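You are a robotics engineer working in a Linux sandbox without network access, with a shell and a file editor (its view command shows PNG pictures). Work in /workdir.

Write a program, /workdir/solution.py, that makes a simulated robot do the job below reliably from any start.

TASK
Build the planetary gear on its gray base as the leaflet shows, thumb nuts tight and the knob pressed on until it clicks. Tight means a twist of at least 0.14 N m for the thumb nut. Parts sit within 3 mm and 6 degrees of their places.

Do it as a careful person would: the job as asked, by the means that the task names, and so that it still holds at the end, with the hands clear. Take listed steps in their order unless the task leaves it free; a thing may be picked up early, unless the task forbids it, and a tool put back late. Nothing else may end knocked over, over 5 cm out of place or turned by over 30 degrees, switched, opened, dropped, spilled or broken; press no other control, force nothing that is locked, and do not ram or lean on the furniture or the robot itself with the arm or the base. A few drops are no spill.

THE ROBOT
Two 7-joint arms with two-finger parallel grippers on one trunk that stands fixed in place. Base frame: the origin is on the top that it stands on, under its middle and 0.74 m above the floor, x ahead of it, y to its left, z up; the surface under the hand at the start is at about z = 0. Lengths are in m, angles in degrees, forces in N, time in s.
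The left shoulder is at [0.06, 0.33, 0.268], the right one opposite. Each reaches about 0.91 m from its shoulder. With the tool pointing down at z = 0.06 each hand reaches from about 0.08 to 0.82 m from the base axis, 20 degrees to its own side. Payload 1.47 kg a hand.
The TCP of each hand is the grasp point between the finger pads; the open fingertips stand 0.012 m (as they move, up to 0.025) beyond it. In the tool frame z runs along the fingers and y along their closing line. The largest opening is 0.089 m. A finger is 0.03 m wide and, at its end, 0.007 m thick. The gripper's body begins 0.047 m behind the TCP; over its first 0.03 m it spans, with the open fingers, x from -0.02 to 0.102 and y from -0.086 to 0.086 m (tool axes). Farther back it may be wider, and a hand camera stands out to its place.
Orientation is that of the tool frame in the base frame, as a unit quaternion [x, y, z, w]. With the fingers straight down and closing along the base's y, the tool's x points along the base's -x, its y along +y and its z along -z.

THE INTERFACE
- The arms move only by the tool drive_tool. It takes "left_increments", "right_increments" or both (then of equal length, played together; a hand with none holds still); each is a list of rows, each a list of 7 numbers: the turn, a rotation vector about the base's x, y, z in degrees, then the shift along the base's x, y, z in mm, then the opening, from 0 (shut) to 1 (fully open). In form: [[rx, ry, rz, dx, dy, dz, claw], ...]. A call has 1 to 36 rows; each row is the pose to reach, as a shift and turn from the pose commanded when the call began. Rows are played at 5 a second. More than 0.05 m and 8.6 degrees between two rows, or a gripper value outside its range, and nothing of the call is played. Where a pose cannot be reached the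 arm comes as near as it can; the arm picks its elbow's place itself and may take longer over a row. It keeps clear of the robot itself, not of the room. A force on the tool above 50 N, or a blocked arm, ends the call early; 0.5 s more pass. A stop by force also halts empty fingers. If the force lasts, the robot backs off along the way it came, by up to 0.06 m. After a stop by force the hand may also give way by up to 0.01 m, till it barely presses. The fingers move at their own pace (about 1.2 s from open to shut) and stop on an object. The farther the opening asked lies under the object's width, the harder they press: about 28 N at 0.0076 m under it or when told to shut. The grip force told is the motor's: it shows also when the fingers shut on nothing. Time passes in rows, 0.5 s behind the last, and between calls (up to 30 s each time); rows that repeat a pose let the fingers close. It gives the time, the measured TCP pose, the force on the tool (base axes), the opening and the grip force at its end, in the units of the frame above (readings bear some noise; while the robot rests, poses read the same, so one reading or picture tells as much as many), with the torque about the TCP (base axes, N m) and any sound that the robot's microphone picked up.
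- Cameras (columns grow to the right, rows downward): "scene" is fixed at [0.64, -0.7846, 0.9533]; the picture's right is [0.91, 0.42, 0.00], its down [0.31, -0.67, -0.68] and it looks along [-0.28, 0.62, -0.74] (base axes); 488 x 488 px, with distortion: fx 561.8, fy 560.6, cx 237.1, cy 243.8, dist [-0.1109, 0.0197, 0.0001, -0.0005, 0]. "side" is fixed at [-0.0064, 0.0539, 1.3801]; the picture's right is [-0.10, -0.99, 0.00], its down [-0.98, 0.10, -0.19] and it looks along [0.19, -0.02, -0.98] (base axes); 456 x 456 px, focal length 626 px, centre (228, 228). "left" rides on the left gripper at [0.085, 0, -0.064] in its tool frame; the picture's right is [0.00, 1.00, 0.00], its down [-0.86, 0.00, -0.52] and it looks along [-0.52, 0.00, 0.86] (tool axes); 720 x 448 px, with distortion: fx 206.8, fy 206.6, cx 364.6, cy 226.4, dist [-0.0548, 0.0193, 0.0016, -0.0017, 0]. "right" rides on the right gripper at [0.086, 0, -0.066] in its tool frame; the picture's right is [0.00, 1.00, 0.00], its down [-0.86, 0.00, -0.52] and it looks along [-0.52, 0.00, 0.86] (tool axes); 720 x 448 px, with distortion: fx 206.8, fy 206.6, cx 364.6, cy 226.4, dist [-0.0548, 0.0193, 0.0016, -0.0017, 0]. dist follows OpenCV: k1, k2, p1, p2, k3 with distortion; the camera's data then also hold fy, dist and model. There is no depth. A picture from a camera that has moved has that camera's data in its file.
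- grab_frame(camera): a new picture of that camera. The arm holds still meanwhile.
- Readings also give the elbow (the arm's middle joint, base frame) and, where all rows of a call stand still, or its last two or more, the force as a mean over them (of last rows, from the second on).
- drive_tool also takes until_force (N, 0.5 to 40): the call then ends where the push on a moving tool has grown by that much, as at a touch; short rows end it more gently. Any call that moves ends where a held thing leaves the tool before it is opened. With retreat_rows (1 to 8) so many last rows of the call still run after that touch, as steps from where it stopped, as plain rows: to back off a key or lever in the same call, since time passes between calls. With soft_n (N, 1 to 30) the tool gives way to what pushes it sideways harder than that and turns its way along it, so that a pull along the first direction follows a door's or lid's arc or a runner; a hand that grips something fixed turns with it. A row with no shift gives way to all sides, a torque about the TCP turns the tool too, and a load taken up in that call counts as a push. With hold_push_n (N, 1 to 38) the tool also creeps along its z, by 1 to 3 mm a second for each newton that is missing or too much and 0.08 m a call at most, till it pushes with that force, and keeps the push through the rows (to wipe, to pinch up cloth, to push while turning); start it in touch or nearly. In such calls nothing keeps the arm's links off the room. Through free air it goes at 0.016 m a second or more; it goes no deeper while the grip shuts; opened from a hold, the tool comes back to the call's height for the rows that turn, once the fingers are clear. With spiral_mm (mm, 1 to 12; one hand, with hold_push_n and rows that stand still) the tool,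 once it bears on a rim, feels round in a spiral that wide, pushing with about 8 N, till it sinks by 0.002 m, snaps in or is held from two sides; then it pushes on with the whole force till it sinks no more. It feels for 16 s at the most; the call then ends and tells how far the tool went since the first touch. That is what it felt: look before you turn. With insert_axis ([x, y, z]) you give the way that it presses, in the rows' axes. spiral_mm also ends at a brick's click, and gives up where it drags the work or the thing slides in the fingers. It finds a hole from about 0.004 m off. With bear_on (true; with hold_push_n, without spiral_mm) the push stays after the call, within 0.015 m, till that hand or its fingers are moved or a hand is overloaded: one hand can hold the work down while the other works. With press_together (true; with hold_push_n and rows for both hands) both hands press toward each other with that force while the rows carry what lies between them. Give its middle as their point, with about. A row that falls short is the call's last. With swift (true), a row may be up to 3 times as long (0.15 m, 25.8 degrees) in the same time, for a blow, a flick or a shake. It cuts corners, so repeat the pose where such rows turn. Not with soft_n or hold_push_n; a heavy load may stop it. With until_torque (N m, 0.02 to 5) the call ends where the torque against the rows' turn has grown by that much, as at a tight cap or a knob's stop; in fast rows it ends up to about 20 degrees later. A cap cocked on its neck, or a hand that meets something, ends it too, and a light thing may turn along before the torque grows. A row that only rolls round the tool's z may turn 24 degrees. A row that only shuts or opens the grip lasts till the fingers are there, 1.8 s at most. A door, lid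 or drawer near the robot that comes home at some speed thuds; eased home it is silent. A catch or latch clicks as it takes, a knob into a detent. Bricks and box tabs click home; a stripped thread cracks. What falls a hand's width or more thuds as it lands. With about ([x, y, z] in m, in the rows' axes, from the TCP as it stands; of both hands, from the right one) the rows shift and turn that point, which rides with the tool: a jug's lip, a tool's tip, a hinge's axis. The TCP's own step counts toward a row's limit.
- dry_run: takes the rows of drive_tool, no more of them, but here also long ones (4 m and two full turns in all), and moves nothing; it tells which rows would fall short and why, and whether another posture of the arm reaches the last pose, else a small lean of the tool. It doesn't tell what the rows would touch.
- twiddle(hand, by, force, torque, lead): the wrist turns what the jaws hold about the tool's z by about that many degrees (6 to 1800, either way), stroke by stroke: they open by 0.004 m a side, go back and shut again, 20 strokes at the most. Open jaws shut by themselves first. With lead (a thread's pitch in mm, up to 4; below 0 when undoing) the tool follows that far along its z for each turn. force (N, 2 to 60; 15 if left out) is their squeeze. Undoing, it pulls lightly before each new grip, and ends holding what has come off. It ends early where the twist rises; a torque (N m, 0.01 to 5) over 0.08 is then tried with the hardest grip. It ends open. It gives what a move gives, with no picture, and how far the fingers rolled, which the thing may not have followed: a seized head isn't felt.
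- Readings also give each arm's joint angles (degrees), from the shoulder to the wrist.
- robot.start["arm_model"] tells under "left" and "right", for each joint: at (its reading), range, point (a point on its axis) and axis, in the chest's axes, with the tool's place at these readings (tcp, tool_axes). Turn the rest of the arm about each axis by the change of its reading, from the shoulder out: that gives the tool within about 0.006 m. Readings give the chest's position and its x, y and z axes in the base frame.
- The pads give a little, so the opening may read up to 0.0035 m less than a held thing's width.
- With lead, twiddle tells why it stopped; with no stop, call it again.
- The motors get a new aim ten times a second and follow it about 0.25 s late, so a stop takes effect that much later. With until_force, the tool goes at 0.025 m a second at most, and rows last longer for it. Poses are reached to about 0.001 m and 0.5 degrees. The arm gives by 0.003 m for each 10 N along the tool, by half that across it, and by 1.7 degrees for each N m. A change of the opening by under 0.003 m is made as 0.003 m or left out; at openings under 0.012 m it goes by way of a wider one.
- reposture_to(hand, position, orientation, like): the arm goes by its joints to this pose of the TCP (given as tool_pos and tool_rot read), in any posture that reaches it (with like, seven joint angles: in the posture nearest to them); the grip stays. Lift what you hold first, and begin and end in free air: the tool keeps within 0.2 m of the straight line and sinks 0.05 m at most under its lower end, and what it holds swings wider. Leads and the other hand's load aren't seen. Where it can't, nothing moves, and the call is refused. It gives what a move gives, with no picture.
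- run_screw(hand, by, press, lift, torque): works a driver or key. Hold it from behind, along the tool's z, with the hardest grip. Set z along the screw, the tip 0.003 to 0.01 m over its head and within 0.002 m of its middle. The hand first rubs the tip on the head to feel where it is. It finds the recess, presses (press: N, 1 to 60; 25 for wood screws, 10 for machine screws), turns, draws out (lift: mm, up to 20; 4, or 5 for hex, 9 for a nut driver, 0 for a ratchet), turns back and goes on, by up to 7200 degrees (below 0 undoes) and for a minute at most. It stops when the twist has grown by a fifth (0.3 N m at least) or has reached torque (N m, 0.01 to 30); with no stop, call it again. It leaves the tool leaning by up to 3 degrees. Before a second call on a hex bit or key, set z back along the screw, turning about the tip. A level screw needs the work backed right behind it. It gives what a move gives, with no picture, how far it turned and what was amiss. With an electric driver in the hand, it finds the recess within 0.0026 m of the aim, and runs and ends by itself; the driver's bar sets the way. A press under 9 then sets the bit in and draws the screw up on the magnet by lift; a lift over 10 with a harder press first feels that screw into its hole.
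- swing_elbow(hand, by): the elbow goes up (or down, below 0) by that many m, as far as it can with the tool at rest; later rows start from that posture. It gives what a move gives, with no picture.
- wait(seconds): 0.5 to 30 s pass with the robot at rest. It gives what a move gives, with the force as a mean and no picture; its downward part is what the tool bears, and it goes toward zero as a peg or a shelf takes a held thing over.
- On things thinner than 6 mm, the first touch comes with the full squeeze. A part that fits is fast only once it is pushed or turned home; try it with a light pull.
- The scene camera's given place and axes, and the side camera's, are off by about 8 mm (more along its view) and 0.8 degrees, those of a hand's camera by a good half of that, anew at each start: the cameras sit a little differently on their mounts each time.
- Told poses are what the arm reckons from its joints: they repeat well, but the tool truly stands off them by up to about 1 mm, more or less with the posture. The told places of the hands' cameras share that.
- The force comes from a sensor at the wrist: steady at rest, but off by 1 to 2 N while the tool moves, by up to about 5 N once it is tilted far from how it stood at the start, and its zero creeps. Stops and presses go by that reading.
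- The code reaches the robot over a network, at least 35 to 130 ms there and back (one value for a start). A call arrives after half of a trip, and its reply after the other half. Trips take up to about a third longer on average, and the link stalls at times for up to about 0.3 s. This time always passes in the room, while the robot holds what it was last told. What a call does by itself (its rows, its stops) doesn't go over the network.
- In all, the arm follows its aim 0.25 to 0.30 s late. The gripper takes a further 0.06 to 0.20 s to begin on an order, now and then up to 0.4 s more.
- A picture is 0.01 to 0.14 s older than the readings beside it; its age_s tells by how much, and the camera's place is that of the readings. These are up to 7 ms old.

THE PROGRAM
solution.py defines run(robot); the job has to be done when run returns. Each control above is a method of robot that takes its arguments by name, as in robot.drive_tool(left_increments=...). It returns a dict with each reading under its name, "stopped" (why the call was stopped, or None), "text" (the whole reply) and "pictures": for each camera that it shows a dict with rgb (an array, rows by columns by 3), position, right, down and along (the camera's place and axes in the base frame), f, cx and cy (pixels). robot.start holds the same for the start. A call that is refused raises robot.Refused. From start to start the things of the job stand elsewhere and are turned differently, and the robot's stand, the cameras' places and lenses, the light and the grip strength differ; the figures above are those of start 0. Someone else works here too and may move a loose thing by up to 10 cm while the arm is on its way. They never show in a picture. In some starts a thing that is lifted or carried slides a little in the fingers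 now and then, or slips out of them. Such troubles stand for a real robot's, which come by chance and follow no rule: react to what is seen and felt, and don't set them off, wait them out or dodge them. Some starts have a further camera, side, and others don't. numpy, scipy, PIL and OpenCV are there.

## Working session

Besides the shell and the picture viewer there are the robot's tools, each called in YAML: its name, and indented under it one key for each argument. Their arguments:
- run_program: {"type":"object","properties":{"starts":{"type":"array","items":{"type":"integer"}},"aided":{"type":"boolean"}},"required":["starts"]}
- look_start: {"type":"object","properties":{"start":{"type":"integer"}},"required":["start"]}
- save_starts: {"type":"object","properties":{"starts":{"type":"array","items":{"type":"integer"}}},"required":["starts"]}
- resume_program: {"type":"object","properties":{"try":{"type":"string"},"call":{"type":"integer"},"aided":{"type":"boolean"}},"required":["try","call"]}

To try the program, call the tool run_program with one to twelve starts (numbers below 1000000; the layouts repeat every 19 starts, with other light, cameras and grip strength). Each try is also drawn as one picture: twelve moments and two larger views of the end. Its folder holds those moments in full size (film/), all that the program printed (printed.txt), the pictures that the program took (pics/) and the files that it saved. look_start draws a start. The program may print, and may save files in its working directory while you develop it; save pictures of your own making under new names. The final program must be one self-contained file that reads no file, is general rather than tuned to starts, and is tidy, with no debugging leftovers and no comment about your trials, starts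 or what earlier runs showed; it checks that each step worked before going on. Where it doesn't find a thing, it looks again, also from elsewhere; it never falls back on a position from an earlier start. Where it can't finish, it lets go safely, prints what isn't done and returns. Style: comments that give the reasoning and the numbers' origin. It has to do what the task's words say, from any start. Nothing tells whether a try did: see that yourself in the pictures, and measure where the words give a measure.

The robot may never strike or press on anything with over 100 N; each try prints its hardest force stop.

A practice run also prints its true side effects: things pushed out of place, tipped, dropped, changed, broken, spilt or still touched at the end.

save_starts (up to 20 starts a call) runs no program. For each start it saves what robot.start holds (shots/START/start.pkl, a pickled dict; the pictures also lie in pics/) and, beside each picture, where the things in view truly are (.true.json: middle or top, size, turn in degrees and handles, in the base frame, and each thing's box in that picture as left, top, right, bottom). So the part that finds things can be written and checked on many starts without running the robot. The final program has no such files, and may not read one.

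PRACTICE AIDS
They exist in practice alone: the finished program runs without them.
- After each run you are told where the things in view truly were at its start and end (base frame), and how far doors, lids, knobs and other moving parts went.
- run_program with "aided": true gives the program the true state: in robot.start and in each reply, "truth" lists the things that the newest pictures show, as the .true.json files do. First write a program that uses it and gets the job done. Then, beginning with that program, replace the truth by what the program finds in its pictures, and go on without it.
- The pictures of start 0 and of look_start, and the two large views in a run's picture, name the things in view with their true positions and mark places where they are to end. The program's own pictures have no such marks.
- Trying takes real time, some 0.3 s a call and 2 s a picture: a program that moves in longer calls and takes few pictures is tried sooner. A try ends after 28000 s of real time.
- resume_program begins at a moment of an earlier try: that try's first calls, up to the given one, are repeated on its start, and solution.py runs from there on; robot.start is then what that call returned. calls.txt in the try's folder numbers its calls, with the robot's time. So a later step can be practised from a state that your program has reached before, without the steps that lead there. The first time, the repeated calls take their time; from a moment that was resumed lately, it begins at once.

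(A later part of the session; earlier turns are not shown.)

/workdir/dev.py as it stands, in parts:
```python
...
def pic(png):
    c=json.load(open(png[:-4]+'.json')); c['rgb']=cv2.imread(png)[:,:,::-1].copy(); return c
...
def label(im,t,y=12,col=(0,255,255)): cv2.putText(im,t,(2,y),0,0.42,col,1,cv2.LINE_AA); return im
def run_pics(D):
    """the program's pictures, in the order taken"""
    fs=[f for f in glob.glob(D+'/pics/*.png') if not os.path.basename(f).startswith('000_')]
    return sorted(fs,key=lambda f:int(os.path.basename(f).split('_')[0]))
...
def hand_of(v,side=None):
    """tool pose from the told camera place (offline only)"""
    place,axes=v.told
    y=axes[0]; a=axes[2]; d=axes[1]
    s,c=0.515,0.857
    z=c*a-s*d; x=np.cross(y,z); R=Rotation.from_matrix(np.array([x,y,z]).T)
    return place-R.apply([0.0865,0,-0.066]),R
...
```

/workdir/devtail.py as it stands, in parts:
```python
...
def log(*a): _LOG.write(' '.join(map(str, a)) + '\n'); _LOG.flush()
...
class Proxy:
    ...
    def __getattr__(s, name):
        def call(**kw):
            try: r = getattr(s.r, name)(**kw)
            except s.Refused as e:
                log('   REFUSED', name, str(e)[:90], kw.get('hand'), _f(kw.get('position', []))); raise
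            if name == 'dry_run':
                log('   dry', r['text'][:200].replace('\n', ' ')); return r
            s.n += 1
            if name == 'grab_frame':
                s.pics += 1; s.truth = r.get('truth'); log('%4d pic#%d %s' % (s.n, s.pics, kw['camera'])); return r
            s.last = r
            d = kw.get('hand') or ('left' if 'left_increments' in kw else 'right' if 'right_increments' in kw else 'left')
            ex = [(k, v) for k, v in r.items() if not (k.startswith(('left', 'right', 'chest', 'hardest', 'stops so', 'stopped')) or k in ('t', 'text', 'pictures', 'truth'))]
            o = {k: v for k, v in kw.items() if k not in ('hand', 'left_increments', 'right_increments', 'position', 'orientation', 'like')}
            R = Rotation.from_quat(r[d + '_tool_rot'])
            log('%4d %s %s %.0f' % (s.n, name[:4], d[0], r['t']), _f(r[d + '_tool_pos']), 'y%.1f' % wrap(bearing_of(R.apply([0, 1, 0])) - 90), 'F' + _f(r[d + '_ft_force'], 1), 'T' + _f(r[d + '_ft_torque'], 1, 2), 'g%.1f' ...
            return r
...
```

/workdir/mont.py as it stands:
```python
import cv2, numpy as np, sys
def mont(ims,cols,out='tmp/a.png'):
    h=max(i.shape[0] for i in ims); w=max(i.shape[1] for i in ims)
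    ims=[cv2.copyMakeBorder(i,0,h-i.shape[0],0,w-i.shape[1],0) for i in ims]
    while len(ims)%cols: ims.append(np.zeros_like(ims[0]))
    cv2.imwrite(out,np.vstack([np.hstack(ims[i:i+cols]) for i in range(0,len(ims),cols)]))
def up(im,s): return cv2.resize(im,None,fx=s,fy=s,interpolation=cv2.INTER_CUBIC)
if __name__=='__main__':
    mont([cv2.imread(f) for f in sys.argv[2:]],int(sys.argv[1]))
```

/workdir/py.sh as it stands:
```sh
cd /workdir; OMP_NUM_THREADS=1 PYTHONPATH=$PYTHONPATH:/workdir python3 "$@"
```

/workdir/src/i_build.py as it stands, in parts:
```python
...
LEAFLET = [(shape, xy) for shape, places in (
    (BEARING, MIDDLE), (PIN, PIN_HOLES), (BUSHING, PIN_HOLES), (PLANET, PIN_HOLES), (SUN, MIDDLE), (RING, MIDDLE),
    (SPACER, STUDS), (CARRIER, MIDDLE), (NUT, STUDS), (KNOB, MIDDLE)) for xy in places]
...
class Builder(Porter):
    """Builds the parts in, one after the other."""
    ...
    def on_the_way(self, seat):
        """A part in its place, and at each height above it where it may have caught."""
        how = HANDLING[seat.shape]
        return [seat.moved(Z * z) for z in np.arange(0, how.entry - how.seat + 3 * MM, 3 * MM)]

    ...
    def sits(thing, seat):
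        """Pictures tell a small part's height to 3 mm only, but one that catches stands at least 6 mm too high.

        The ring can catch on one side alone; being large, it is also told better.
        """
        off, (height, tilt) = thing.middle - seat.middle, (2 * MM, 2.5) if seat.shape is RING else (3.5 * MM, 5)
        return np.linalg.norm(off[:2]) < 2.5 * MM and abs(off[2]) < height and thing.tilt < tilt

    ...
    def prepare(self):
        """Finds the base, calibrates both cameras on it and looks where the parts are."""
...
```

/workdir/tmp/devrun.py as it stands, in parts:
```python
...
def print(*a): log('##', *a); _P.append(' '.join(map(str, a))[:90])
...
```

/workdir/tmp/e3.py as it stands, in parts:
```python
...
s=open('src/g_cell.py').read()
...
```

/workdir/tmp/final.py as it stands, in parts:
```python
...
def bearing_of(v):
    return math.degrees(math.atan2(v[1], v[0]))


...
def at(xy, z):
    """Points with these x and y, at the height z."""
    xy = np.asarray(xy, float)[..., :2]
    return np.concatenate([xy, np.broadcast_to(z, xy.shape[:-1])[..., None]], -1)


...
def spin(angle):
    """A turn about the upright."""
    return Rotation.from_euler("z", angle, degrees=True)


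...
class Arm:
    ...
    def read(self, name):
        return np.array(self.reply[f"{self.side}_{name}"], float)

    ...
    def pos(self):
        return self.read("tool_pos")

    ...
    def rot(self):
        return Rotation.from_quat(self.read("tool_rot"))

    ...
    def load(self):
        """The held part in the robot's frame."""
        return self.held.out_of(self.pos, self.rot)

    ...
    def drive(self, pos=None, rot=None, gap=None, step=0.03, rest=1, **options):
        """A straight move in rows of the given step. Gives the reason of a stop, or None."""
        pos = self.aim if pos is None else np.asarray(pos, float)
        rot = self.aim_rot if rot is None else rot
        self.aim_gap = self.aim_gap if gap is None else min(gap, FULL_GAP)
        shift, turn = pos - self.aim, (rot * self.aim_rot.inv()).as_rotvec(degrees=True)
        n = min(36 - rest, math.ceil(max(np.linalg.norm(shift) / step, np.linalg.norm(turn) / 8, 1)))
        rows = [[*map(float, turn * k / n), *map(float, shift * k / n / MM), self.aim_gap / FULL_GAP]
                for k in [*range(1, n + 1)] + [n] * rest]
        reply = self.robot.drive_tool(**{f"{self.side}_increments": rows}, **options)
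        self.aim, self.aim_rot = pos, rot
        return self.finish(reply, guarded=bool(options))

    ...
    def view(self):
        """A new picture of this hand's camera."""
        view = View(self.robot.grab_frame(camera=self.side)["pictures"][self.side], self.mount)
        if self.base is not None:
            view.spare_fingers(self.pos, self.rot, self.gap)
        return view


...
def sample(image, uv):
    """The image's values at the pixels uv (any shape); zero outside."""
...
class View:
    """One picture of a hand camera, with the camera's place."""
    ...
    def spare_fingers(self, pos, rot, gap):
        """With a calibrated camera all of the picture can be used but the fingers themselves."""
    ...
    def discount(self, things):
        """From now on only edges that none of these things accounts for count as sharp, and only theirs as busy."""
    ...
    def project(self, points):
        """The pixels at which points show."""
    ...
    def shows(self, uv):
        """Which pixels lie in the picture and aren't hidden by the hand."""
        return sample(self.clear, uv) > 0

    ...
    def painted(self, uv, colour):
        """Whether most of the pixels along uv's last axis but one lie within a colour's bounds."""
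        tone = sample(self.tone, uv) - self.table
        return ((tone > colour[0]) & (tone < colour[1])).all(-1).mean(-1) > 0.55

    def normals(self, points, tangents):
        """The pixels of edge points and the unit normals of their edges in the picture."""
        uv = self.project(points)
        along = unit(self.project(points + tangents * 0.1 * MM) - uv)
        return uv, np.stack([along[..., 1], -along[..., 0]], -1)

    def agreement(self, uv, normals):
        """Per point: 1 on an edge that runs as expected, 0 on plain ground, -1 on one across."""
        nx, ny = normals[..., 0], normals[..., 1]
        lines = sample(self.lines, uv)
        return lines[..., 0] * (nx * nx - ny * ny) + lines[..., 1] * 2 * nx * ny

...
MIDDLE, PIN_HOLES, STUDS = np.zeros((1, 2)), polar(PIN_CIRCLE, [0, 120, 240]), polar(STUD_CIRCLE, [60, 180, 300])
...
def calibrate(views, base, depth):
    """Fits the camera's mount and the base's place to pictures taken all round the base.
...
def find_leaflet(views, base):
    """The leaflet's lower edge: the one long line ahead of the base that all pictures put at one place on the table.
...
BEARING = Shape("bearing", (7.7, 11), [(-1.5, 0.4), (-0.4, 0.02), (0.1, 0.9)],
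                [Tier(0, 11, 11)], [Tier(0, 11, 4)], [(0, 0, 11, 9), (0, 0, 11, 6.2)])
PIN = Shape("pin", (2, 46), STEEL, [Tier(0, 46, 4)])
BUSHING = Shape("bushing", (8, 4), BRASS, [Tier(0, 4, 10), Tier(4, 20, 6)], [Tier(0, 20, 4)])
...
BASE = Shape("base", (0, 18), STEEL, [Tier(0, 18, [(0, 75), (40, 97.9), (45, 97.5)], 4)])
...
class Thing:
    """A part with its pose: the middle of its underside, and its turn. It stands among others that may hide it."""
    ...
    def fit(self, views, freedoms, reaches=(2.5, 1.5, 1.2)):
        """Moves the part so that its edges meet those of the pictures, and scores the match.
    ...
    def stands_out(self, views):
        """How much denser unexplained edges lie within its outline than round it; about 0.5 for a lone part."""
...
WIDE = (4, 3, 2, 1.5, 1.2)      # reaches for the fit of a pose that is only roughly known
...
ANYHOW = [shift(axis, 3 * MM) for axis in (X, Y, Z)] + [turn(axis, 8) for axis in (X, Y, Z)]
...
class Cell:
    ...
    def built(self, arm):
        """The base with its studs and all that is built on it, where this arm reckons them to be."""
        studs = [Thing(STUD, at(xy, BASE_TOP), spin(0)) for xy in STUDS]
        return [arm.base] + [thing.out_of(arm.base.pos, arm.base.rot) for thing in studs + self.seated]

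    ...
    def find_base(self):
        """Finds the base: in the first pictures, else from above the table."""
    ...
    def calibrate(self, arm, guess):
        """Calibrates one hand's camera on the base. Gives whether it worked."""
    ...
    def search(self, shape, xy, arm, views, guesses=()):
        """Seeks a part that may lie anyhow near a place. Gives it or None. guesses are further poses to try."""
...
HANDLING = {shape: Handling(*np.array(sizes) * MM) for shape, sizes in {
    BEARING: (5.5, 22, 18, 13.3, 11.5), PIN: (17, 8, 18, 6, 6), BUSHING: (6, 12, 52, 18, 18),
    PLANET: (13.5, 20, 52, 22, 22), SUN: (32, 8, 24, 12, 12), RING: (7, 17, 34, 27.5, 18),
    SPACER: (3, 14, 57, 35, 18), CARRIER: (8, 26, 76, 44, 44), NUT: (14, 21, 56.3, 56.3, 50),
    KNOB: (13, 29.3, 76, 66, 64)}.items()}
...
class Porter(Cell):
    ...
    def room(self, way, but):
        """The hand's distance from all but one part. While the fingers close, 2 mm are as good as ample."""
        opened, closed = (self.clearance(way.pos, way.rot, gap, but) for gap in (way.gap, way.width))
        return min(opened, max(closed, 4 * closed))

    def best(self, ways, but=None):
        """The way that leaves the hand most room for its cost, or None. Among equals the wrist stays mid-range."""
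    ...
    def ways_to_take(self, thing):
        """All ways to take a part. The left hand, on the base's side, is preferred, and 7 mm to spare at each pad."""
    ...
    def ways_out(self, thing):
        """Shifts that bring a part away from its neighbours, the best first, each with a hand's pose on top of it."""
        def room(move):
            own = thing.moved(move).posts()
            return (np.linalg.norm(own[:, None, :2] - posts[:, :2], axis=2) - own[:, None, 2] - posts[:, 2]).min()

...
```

View /workdir/tmp/a.png

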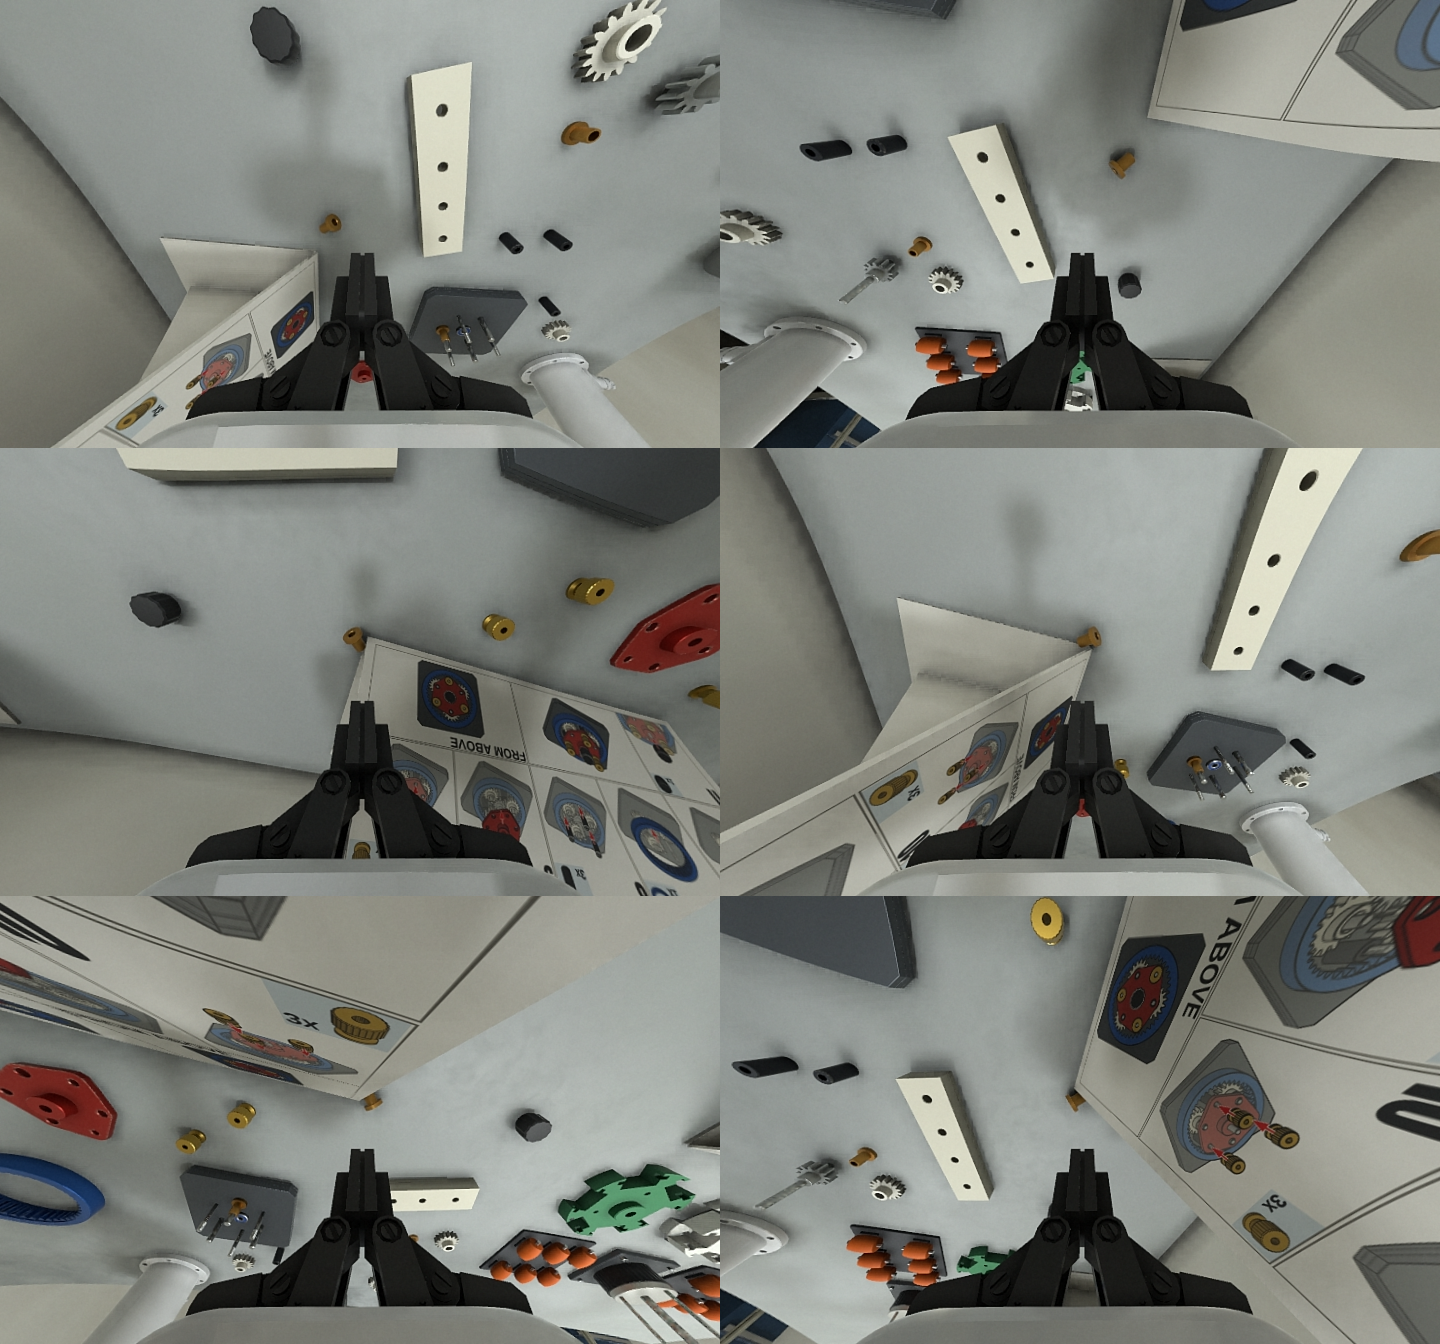

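```bash
cd /workdir; cat src/d_base.py | sed -n 1,100p; cat tmp/t46.py | head -40
```

```text
# ---------------------------------------------------------------------------------------------
# The base
# ---------------------------------------------------------------------------------------------

# The base's sizes as measured in pictures. The pins' circle is also half the sum of the sun's and a
# planet's pitch diameters: (12 + 15) teeth of module 2.5 mm.
BASE_HALF, BASE_TOP = 75 * MM, 18 * MM
PIN_CIRCLE, STUD_CIRCLE = 33.75 * MM, 38 * MM
MIDDLE, PIN_HOLES, STUDS = np.zeros((1, 2)), polar(PIN_CIRCLE, [0, 120, 240]), polar(STUD_CIRCLE, [60, 180, 300])


def find_square(view):
    """Searches a picture for the base's outline. Gives (merit, x, y, yaw); a whole, plain square scores 1."""
    step = 2 * MM
    half = round(BASE_HALF / step)
    grid = np.mgrid[-230:231, -230:231].transpose(1, 2, 0) * step
    best = (0.0, 0.0, 0.0, 0.0)
    for yaw in range(-45, 45, 3):
        xy = view.place[:2] + grid @ spin(yaw).as_matrix()[:2, :2].T
        uv = view.project(at(xy, BASE_TOP))
        seen = cv2.erode(view.shows(uv).astype(np.float32), np.ones((3, 3)))
        top = sample(view.tone, uv)
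        # The base is darker than the table or, where it has a sheen, at least bluer.
        slate = top @ np.float32([-1, -1, 2])
        sides = []
        for axis in (0, 1):
            slope = np.clip(np.gradient(slate, axis=axis) / 0.04, -1, 1) * seen
            for sign in (1, -1):
                # A side is straight for 110 mm (55 cells). The told height of the camera may be
                # 6 % off, which moves each side by 2 cells.
                run = cv2.blur(sign * slope + 0.6 * (1 - seen), (55, 1) if axis == 0 else (1, 55))
                run = cv2.dilate(run, np.ones((5, 1) if axis == 0 else (1, 5)))
                sides.append(np.roll(run, sign * half, axis))
        # It is of one colour, unlike the leaflets and the other kit's tray, and mostly in view.
        colour = cv2.blur(top[..., 1:], (64, 64))
        spread = np.sqrt(np.abs(cv2.blur(top[..., 1:] ** 2, (64, 64)) - colour ** 2).sum(2))
        merit = (np.min(sides, 0) + np.mean(sides, 0)) / 2 * cv2.blur(seen, (75, 75)) - 2 * spread
        i = np.unravel_index(cv2.GaussianBlur(merit, (0, 0), 1.5).argmax(), merit.shape)
        best = max(best, (float(merit[i]), *xy[i], yaw))
    return best


def circle(radius, z, count, middle=(0.0, 0.0)):
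    """Points of a level circle and their tangents."""
    angles = (np.arange(count) + 0.5) * 360 / count
    return at(middle + polar(radius, angles), z), at(polar(1, angles + 90), 0.0)


def base_edges():
    """Edge points of the base's top in its own frame: 80 of the sides, then the pocket and the holes."""
    run = np.linspace(-60 * MM, 60 * MM, 20)[:, None]
    edges = [(at(polar(BASE_HALF, a) + run * polar(1, a + 90), BASE_TOP), at(0 * run + polar(1, a + 90), 0.0))
             for a in (0, 90, 180, 270)]
    edges += [circle(11.7 * MM, BASE_TOP, 24)]
    edges += [circle(4.5 * MM, BASE_TOP, 12, polar(PIN_CIRCLE, a)) for a in (0, 120, 240)]
    return [np.concatenate(e) for e in zip(*edges)]


def calibrate(views, base, depth):
    """Fits the camera's mount and the base's place to pictures taken all round the base.

    depth is a first guess of the mount's error along the view, where it is largest. Gives the
    mount, the base as (x, y, yaw) and the share of the outline that the fit meets.
    """
    def placed(p):
        points, tangents = base_edges()
        turn = spin(math.degrees(p[8]))
        return turn.apply(points) + at(p[6:8], 0.0), turn.apply(tangents)

    def misses(p, found):
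        points, out = placed(p)[0], []
        for view, (use, uv, normals) in zip(views, found):
            view.remount(p[:6])
            out.append(((view.project(points[use]) - uv) * normals).sum(1))
        return np.concatenate(out)

    p = np.array([0, 0, depth, 0, 0, 0, base[0], base[1], math.radians(base[2])])
    prior = p.copy()
    spread = np.array([5, 5, 15, 10, 10, 10, 1e3, 1e3, 1e5]) * MM
    for reach in (22, 14, 8, 4, 2, 1.5):
        for view in views:
            view.remount(p[:6])
        if reach == 2:      # the outline has four turns; the pins' holes tell which one it is
            turns = [p + np.eye(9)[8] * k * math.pi / 2 for k in (0, 1, 2, -1)]
            p = max(turns, key=lambda q: sum(v.agreement(*v.normals(*placed(q)))[104:].sum() for v in views))
        points, tangents = placed(p)
        found = []
        for view in views:
            uv, normals = view.normals(points, tangents)
            edge, use = view.snap(uv, normals, reach)
            use &= view.shows(uv) & ((np.arange(len(uv)) < 80) | (reach <= 2))
            found.append((use, edge[use], normals[use]))
        p = least_squares(lambda q: np.r_[misses(q, found), 0.3 * (q - prior) / spread], p, x_scale=MM,
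                          loss="cauchy", f_scale=max(0.3, reach / 6), max_nfev=25).x
    met = (np.abs(misses(p, found)) < 0.7).sum() / sum(v.shows(v.project(points)).sum() for v in views)
    return p[:6], np.array([p[6], p[7], wrap(math.degrees(p[8]))]), met


def find_leaflet(views, base):
import os,sys; os.chdir('/workdir'); sys.path.insert(0,'.'); sys.path.insert(0,'tmp')
from dev import *
from t45 import *
def chain(c,t):
    o=''
    for k in range(3):
        r=room(c,t); o+=' room %.1f'%r
        if r>=-1: break
        t0=time.process_time(); m=next(c.ways_out(t),None)
        if m is None: o+=' no way out %.1fs'%(time.process_time()-t0); break
        o+=' -> %s at %.0f to axis, %.1fs'%(np.round(m[0][:2]*1000),wrap(bearing_of(m[0])-bearing_of(t.axis),180),time.process_time()-t0); t=t.moved(m[0])
    return o
def job2(n):
    c=cell(n); P=[t for t in poses(c,n,400) if np.linalg.norm(t.middle[:2]-c.base)<0.04][:25]
    H=[t for t in P if c.is_hemmed_in(t)]
    return '%d %s %d/%d\n'%(n,LEAFLET[n][0].name,len(H),len(P))+'\n'.join('    '+chain(c,t) for t in H[:4])
if __name__=='__main__':
    c=cell(2); ax=unit(np.array([331.8-343,79.3-59,0]))
    t=Thing(PIN,[.343,.059,.0219],Rotation.from_euler('ZY',[bearing_of(ax),89],degrees=True)); print('115',chain(c,t))
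    with Pool(2) as p: print('\n'.join(p.map(job2,[0,2,3,6,8,9,10,12],1)))
```

```bash
cd /workdir; cat dev.py | head -60; cat tmp/t45.py
```

```text
"""offline helpers: load the program's modules and saved pictures"""
import glob, json, re, sys, time, pickle, os
import numpy as np, cv2
from mont import mont, up
def build(extra=''):
    return ''.join(open(f).read() for f in sorted(glob.glob('/workdir/src/*.py')))+extra
exec(compile(build(),'built','exec'),globals())
def pic(png):
    c=json.load(open(png[:-4]+'.json')); c['rgb']=cv2.imread(png)[:,:,::-1].copy(); return c
def bgr(v): return np.ascontiguousarray(v.rgb[:,:,::-1]).astype(np.uint8)
def dots(im,uv,s=1,col=(0,255,0),o=(0,0),r=1):
    for p in np.asarray(uv).reshape(-1,2):
        if np.isfinite(p).all() and abs(p).max()<1e4: cv2.circle(im,(int(round(((p[0]-o[0]+.5)*s-.5)*8)),int(round(((p[1]-o[1]+.5)*s-.5)*8))),int(r*8),col,-1,cv2.LINE_AA,3)
    return im
def crop(v,uv0,half,s):
    o=np.round(uv0).astype(int)-half
    im=cv2.copyMakeBorder(bgr(v),300,300,300,300,0)[o[1]+300:o[1]+300+2*half,o[0]+300:o[0]+300+2*half]
    return up(im,s),o
def label(im,t,y=12,col=(0,255,255)): cv2.putText(im,t,(2,y),0,0.42,col,1,cv2.LINE_AA); return im
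def run_pics(D):
    """the program's pictures, in the order taken"""
    fs=[f for f in glob.glob(D+'/pics/*.png') if not os.path.basename(f).startswith('000_')]
    return sorted(fs,key=lambda f:int(os.path.basename(f).split('_')[0]))
def rec(D):
    r=json.load(open(D+'/rec.json')); fs=run_pics(D)
    def view(n):
        f=fs[n-1]; side='left' if 'left' in f else 'right'
        v=View(pic(f),np.array(r['cal'][side][0])); v.side=side; v.file=f; return v
    r['view']=view; return r
def hand_of(v,side=None):
    """tool pose from the told camera place (offline only)"""
    place,axes=v.told
    y=axes[0]; a=axes[2]; d=axes[1]
    s,c=0.515,0.857
    z=c*a-s*d; x=np.cross(y,z); R=Rotation.from_matrix(np.array([x,y,z]).T)
    return place-R.apply([0.0865,0,-0.066]),R
def show(v,t,half=None,s=5,col=(0,255,0),txt=''):
    uv0=v.project(t.pos+t.rot.apply([0,0,t.shape.height/2])); d=np.linalg.norm(t.pos-v.place)
    half=half or int(1.25*207/d*max(t.shape.radius,t.shape.height*0.5)+6)
    im,o=crop(v,np.clip(uv0,0,[720,448]),half,s); dots(im,t.edges(v)[1],s,col,o,0.9); return label(im,txt)
KIND={'ball bearing':BEARING,'planet pin':PIN,'flanged bushing':BUSHING,'planet gear':PLANET,'tall spacer':SPACER,'sun gear':SUN,'ring gear':RING,'carrier plate':CARRIER}
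def cview(r,n):
    v=r['view'](n); v.spare_fingers(*hand_of(v),0.089); return v
def bestfit(v,sh,p,free=None):
    yaws=np.arange(0,sh.period,4 if sh.period<60 else 6)[:: 1 if sh.period<360 else 999] if sh.period>10 else np.arange(0,8.5,1.5)
    return max((Thing(sh,p,spin(y)).fit([v],free or ON_A_LEVEL,(3,2,1.5,1.2)) for y in yaws),key=lambda t:t.merit)
RUNS=sorted(glob.glob('/workdir/runs/02[23]_*'))
def slope_of(v,p): return np.hypot(*(p[:2]-v.place[:2]))/v.place[2]
class Run:
    """a dev run: views with the fingers spared, and the log's lines"""
    def __init__(s,D):
        s.D=D; s.fs=run_pics(D); s.L=open(D+'/log.txt').read().split('\n'); s.cal=pickle.load(open(D+'/cal.pkl','rb'))
        s.gaps={}; g={'l':0.089,'r':0.089}
        for l in s.L:
            m=re.match(r'\s*\d+ \w+ ([lr]) .* g([\d.]+)',l)
            if m: g[m[1]]=float(m[2])/1000
            m=re.match(r'\s*\d+ pic#(\d+) (\w)',l)
            if m: s.gaps[int(m[1])]=g[m[2]]
    def view(s,n):
        f=s.fs[n-1]; side='left' if 'left' in os.path.basename(f) else 'right'
# share of poses of a part fallen on the base for which a grip with room exists
import os,sys; os.chdir('/workdir'); sys.path.insert(0,'.')
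from dev import *
from multiprocessing import Pool
def cell(n):
    c,arm,sh,xy,V,T=load_search('runs/043_start115/search098.pkl'); c.things=[]; c.left.wall=c.base[1]+.49
    c.seated=[Thing(s,at(xy,HANDLING[s].seat),spin(0)) for s,xy in LEAFLET[:n]]
    return c
def poses(c,n,count):
    rng=np.random.default_rng(n); sh=LEAFLET[n][0]; known=c.built(c.left); out=[]
    for _ in range(3000):
        tilt=rng.choice(RESTS[sh][1:] if sh in (PIN,SUN) else RESTS[sh]); rot=Rotation.from_euler('ZY',[rng.uniform(0,360),tilt],degrees=True)
        mid=at(c.base+rng.uniform(-.06,.06,2),0.)
        t=Thing(sh,mid-rot.apply([0,0,sh.height/2]),rot); t.pos[2]=BASE_TOP+sh.depth(rot)+0.0003
        if t.sunk(known)==0: out.append(t)
        if len(out)==count: break
    return out
def room(c,t):
    w=c.best(c.ways_to_take(t),t)
    return -9 if w is None else c.clearance(w.pos,w.rot,w.gap,t)*1000
def job(n):
    c=cell(n); R=np.array([room(c,t) for t in poses(c,n,20)])
    return '%2d %-12s n=%d room>0 %.2f  >-1.5 %.2f  none %.2f'%(n,LEAFLET[n][0].name,len(R),(R>0).mean(),(R>-1.5).mean(),(R==-9).mean())
if __name__=='__main__':
    with Pool(2) as p: print('\n'.join(p.map(job,[0,1,2,3,4,6,7,9,10,12],1)))
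```

```bash
cd /workdir; sed -n 60,100p dev.py; cat > tmp/replay.py <<'E'
"""offline: rebuild the state after prepare() from the recorded pictures of any run"""
import os,sys; os.chdir('/workdir'); sys.path.insert(0,'.')
from dev import *
ST=pickle.load(open(sorted(glob.glob('shots/*/start.pkl'))[0],'rb'))
class Fake:
    class Refused(Exception): pass
    def __init__(s,D):
        s.fs=run_pics(D); s.k=0; s.start=dict(ST); s.start['pictures']={n:pic(f'{D}/pics/000_{n}.png') for n in ('left','right')}
        s.r=dict(ST); s.r['stopped']=None
    def reposture_to(s,hand,position,orientation,like):
        s.r=dict(s.r); s.r[hand+'_tool_pos']=position; s.r[hand+'_tool_rot']=orientation; return s.r
    def drive_tool(s,**k):
        s.r=dict(s.r)
        for h in ('left','right'):
            if h+'_increments' in k: s.r[h+'_tool_pos']=np.array(s.r[h+'_tool_pos'])+np.array(k[h+'_increments'][-1][3:6])/1000
        return s.r
    def grab_frame(s,camera):
        f=s.fs[s.k]; s.k+=1; assert camera in os.path.basename(f),f
        return {'pictures':{camera:pic(f)}}
def prepared(D):
    b=Builder(Fake(D)); b.prepare(); return b
def view_of(b,D,name,gap):
    v=View(pic(f'{D}/pics/{name}.png'),(b.left if 'left' in name else b.right).mount); v.spare_fingers(*hand_of(v),gap); return v
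def F(v): return np.round(np.array(v)*1000,1)
E
cat > tmp/t50.py <<'E'
from replay import *
D='runs/052_start128'; b=prepared(D); print(b.base,b.foot,b.robot.k)
b.seated=[Thing(s,at(xy,HANDLING[s].seat),spin(0)) for s,xy in LEAFLET[:5]]
b.things=[t for t in b.things if t.shape not in (BEARING,PIN) and not (t.shape is BUSHING and t.pos[0]>0.28)]
V=[view_of(b,D,n+'_left',0) for n in ('234','236','238','241')]
t=b.search(BUSHING,np.array([.49,-.023]),b.left,V); print(F(t.middle),t.tilt,bearing_of(t.axis),t.merit)
b.things.append(t)
w=b.best(b.ways_to_take(t),t); print(w and (F(w.pos),w.rot.as_euler('ZYX',degrees=True).round(),w.cost,w.arm.side,b.room(w,t)))
m=next(b.ways_out(t),None); print(m and F(m[0]))
b.things.remove(t)
V=[view_of(b,D,n+'_left',0) for n in ('258','260','262','264')]
t=b.search(BUSHING,np.array([.55,.052]),b.left,V); print(F(t.middle),t.tilt,bearing_of(t.axis),t.merit)
b.things.append(t)
w=b.best(b.ways_to_take(t),t); print(w and (F(w.pos),w.rot.as_euler('ZYX',degrees=True).round(),w.cost,w.arm.side,b.room(w,t)))
m=next(b.ways_out(t),None); print(m and F(m[0]))
E
sh py.sh tmp/t50.py
```

```text
        f=s.fs[n-1]; side='left' if 'left' in os.path.basename(f) else 'right'
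        v=View(pic(f),s.cal[side][0]); v.hand=hand_of(v); v.spare_fingers(*v.hand,s.gaps[n]); v.side=side; return v
SH={s.name:s for s in KINDS+[PIN]}
def load_search(f):
    """(cell, arm, shape, xy, views, true things) of a saved search"""
    d=pickle.load(open(f,'rb')); r=Run(os.path.dirname(f))
    class R: start=pickle.load(open('/workdir/shots/0/start.pkl','rb'))
    c=Builder(R)
    for arm in c.arms: m,p,y=r.cal[arm.side]; arm.mount=m; arm.base=Thing(BASE,p,spin(y))
    arm=c.left if d['side']=='left' else c.right; arm.base=Thing(BASE,d['base'][0],spin(d['base'][1])); c.base=c.left.base.pos[:2]
    c.things=[Thing(SH[n],p,Rotation.from_quat(q)) for n,p,q in d['things']]; c.seated=[Thing(SH[n],p,Rotation.from_quat(q)) for n,p,q in d['seated']]
    V=[r.view(n) for n in range(d['pic']-d['n']+1,d['pic']+1)]; sh=SH[d['shape']]
    T=[t for t in d['truth'] or [] if KIND.get(t['name'],NUT if 'nut' in t['name'] else KNOB) is sh]
    return c,arm,sh,d['xy'],V,T
[0.31626347 0.17952974] [np.float64(0.22599999999999998), np.float64(0.01999999999999999)] 29
[525.8  14.1   8.3] 104.00062549200388 44.14361034146331 0.7221813403188906
(array([514.5,   3. ,  26.2]), array([-136.,    0., -180.]), 0.010300000000000002, 'left', -2.242663330497676e-05)
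[23.1 38.6  0. ]
[546.9  45.4   8.2] 104.14305592246617 43.5455692040162 0.5295667858286282
None
None
```

```bash
cd /workdir; cat > tmp/t51.py <<'E'
from replay import *
from multiprocessing import Pool
def job(D):
    try: b=prepared(D)
    except Exception as e: return D,None,repr(e)
    fs=[f for f in b.robot.fs[:b.robot.k]]
    V=[view_of(b,D,os.path.basename(f)[:-4],0.089) for f in fs]
    left=np.arange(-0.6,0.5,0.002); ah=np.arange(0.15,0.40,0.002)
    P=at(b.base+np.stack(np.meshgrid(ah,left,indexing='ij'),-1),0.0)
    tot=0;cnt=1e-6
    for v in V:
        uv=v.project(P); w=v.shows(uv)*(np.linalg.norm(P[...,:2]-v.place[:2],axis=-1)<0.3)/ (np.linalg.norm(P-v.place,axis=-1)**6)
        tot=tot+sample(v.rgb,uv)*w[...,None]; cnt=cnt+w
    im=(tot/cnt[...,None]).astype(np.uint8)[::-1,::-1,::-1].copy()
    for l in (-0.215,0.215,0,-0.52):
        x=int((0.5-l)/0.002); cv2.line(im,(x,0),(x,124),(0,0,255),1)
    label(im,'%d base %.3f foot %.3f %.2f'%(int(D.split('start')[1])%19,b.base[1],*b.foot),120)
    return D,im,''
if __name__=='__main__':
    Ds=sorted(glob.glob('runs/052_start*'))+['runs/042_start%d'%n for n in (100,101,102,103,104,105,106,107,108,109)][:0]+['runs/043_start%d'%n for n in range(110,119)]
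    with Pool(2) as p: R=p.map(job,Ds,1)
    print([(d,e) for d,i,e in R if i is None])
    mont([i for d,i,e in R if i is not None],2)
E
time sh py.sh tmp/t51.py
```

```text
[('runs/052_start123', "AssertionError('runs/052_start123/pics/057_left.png')")]
real	2m44.805s
user	5m18.003s
sys	0m5.398s
```

View /workdir/tmp/a.png

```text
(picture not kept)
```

```bash
cd /workdir; cat > tmp/t52.py <<'E'
from replay import *
from multiprocessing import Pool
def job(D):
    b=Builder(Fake(D)); guess=b.find_base(); out=[]
    for arm in b.arms:
        k0=b.robot.k
        try: b.calibrate(arm,guess)
        except AssertionError: return D,None
        b.base,guess=b.left.base.pos[:2],(*arm.base.pos[:2],arm.base.yaw)
        V=[View(pic(f),arm.mount) for f in b.robot.fs[k0:b.robot.k]]
        out.append(([f for f in b.robot.fs[k0:b.robot.k]],arm.mount,arm.base.pos[:2]))
    return D,out
if __name__=='__main__':
    Ds=sorted(glob.glob('runs/052_start*'))+['runs/043_start%d'%n for n in range(110,119)]+['runs/042_start%d'%n for n in range(100,110)]
    with Pool(2) as p: R=p.map(job,Ds,1)
    pickle.dump([r for r in R if r[1]],open('tmp/t52.pkl','wb')); print([d for d,o in R if not o])
E
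time sh py.sh tmp/t52.py
cat > tmp/t53.py <<'E'
from replay import *
R=pickle.load(open('tmp/t52.pkl','rb')); rows=[]
for D,out in R:
    im=np.zeros((36,1000,3),np.uint8)
    for j,(fs,mount,base) in enumerate(out):
        V=[View(pic(f),mount) for f in fs]
        m,ah,sl=find_leaflet(V,base)[:3]
        left=np.arange(-0.5,0.5,0.001); tot=0;cnt=0
        for v in V:
            best=[]
            for d in (-1,0,1):
                uv,n=v.normals(at(base+np.stack([ah+0.005+d*0.002+sl*left,left],-1),0.),Y); best.append(v.agreement(uv,n)*v.shows(uv))
            tot=tot+np.max(best,0); cnt=cnt+v.shows(uv)
        p=tot/np.maximum(cnt,1)
        im[j*17:j*17+16]=np.where((cnt>0)[:,None],np.clip(p,0,1)[:,None]*255,[[0,0,120]])[::-1]
    label(im,'%d'%(int(D.split('start')[1])%19),25,(0,255,0)); rows.append(im)
mont(rows,1)
E
sh py.sh tmp/t53.py
```

```text
['runs/052_start123', 'runs/042_start104']
real	1m15.189s
user	2m19.144s
sys	0m4.988s
```

View /workdir/tmp/a.png

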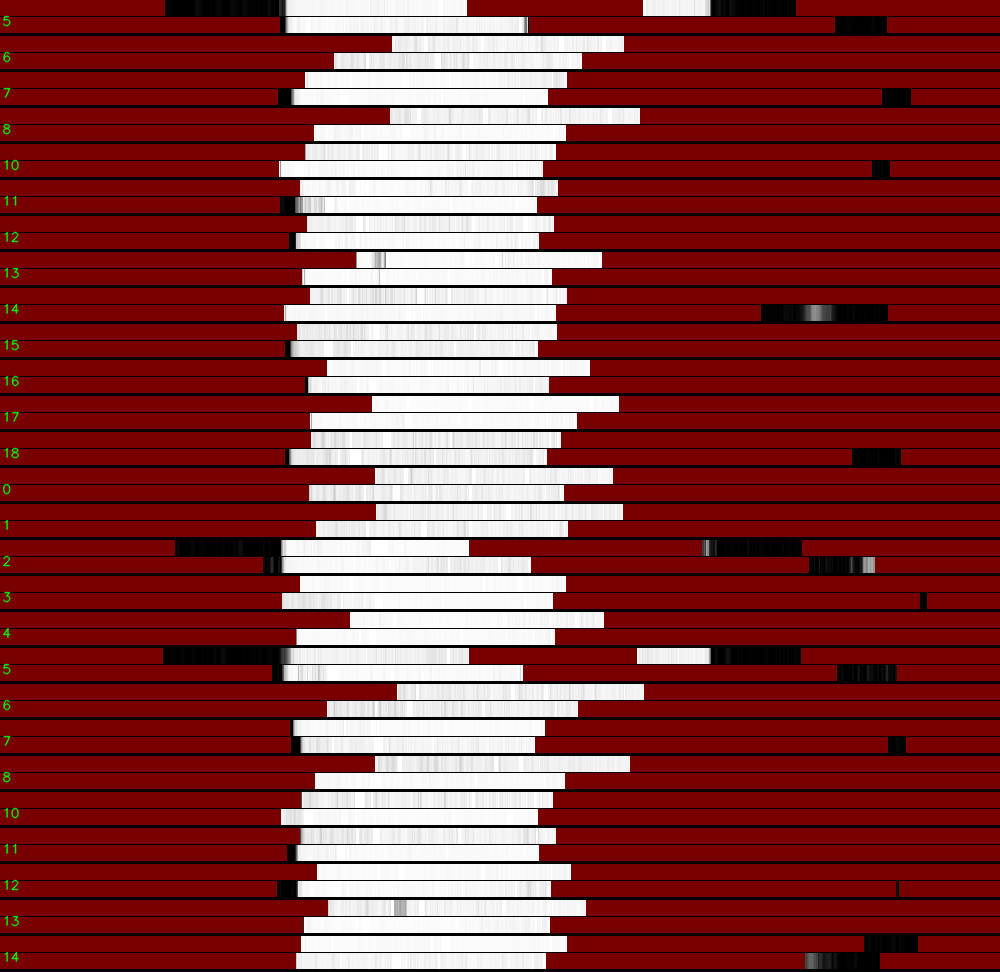

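```bash
cd /workdir; cat > tmp/t54.py <<'E'
# merit of the in-seat guess for a part that is absent, from the four pictures of follow_base
from replay import *
from multiprocessing import Pool
def cases():
    for D in sorted(glob.glob('runs/04[0-5]_*')+glob.glob('runs/05[013]_*')):
        if not os.path.exists(D+'/cal.pkl') or not os.path.exists(D+'/log.txt'): continue
        L=open(D+'/log.txt').read().split('\n'); n=0; pic_=0; last=None
        for l in L:
            m=re.match(r'\s*\d+ pic#(\d+)',l)
            if m: pic_=int(m[1])
            if l.startswith('#C') and ' ok' in l and n<len(LEAFLET) and LEAFLET[n][0].name[:4]==l[3:7].ljust(4)[:len(LEAFLET[n][0].name[:4])]: n+=1
            if l.startswith('#B now') and n<len(LEAFLET)-1:
                v=re.findall(r'-?[\d.]+',l); yield D,pic_,n,[float(x) for x in v]
def job(c):
    D,p,n,(x,y,z,yaw)=c; r=Run(D)
    class R: start=ST
    b=Builder(R)
    for arm in b.arms: arm.mount=r.cal[arm.side][0]; arm.base=Thing(BASE,[x/1000,y/1000,0],spin(yaw))
    b.base=b.left.base.pos[:2]; b.seated=[Thing(s,at(xy,HANDLING[s].seat),spin(0)) for s,xy in LEAFLET[:n]]
    V=[r.view(k) for k in range(p-3,p+1)]
    if any(v.side!='left' for v in V): return None
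    sh,xy=LEAFLET[n]; seat=b.seat(b.left,sh,xy); known=b.built(b.left)
    for v in V: v.discount(known)
    out=[]
    for g in b.on_the_way(seat)[:3]:
        t=Thing(sh,g.pos,g.rot,known).fit(V,ANYHOW,WIDE); t.merit+=0.15*(np.clip(t.stands_out(V),-.3,.6)-.1); out.append(t)
    t=max(out,key=lambda t:t.merit)
    return sh.name,round(t.merit,2),bool(b.sits(t,seat)),D[5:],p
if __name__=='__main__':
    C=list(cases()); print(len(C))
    with Pool(2) as p: R=[r for r in p.map(job,C[::1][:260],1) if r]
    for name in SH:
        r=sorted([x[1:] for x in R if x[0]==name],reverse=True)
        if r: print(name,len(r),r[:4])
E
time sh py.sh tmp/t54.py
cat > tmp/t55.py <<'E'
from replay import *
D='runs/052_start119'; b=prepared(D)
V=[view_of(b,D,n+'_left',0.036) for n in ('222','224','226','228')]
seat=b.seat(b.left,BEARING,MIDDLE[0])
t=b.search(BEARING,b.base,b.left,V,b.on_the_way(seat)); print(F(t.middle-seat.middle),t.tilt,t.merit,[v.painted(v.project(t.pos+t.rot.apply(BEARING.paint)),BEARING.colour) for v in V])
E
sh py.sh tmp/t55.py
```

```text
108
bearing 7 [(np.float64(0.81), True, '051_start116', 85), (np.float64(0.79), True, '051_start116', 71), (np.float64(0.43), False, '042_start103', 36), (np.float64(0.05), False, '051_start116', 190)]
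bushing 27 [(np.float64(0.76), True, '045_start79', 157), (np.float64(0.69), False, '045_start79', 145), (np.float64(0.62), True, '045_start79', 177), (np.float64(0.17), False, '045_start78', 152)]
planet gear 8 [(np.float64(0.13), False, '045_start78', 195), (np.float64(0.11), False, '045_start71', 188), (np.float64(0.1), False, '051_start112', 90), (np.float64(0.07), False, '045_start71', 223)]
sun gear 2 [(np.float64(0.18), True, '042_start106', 74), (np.float64(0.15), True, '042_start109', 113)]
ring gear 3 [(np.float64(0.49), True, '042_start104', 131), (np.float64(0.48), True, '042_start104', 149), (np.float64(0.48), True, '042_start104', 141)]
spacer 10 [(np.float64(0.64), True, '042_start100', 128), (np.float64(0.22), True, '042_start100', 160), (np.float64(0.21), False, '042_start101', 96), (np.float64(0.21), False, '042_start100', 152)]
carrier 3 [(np.float64(0.25), False, '051_start78', 116), (np.float64(0.24), False, '043_start116', 210), (np.float64(0.22), False, '042_start109', 152)]
thumb nut 43 [(np.float64(0.18), False, '043_start111', 194), (np.float64(0.15), False, '051_start113', 131), (np.float64(0.15), False, '042_start105', 119), (np.float64(0.15), False, '042_start103', 139)]
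pin 5 [(np.float64(0.15), True, '045_start70', 75), (np.float64(0.14), True, '045_start79', 73), (np.float64(0.14), False, '043_start113', 45), (np.float64(0.13), False, '045_start78', 101)]
[ 0.1 -0.2 -4.9] 2.6708706918980014 0.45060505978475246 [np.False_, np.False_, np.False_, np.False_]
real	1m1.076s
user	1m58.215s
sys	0m1.095s
```

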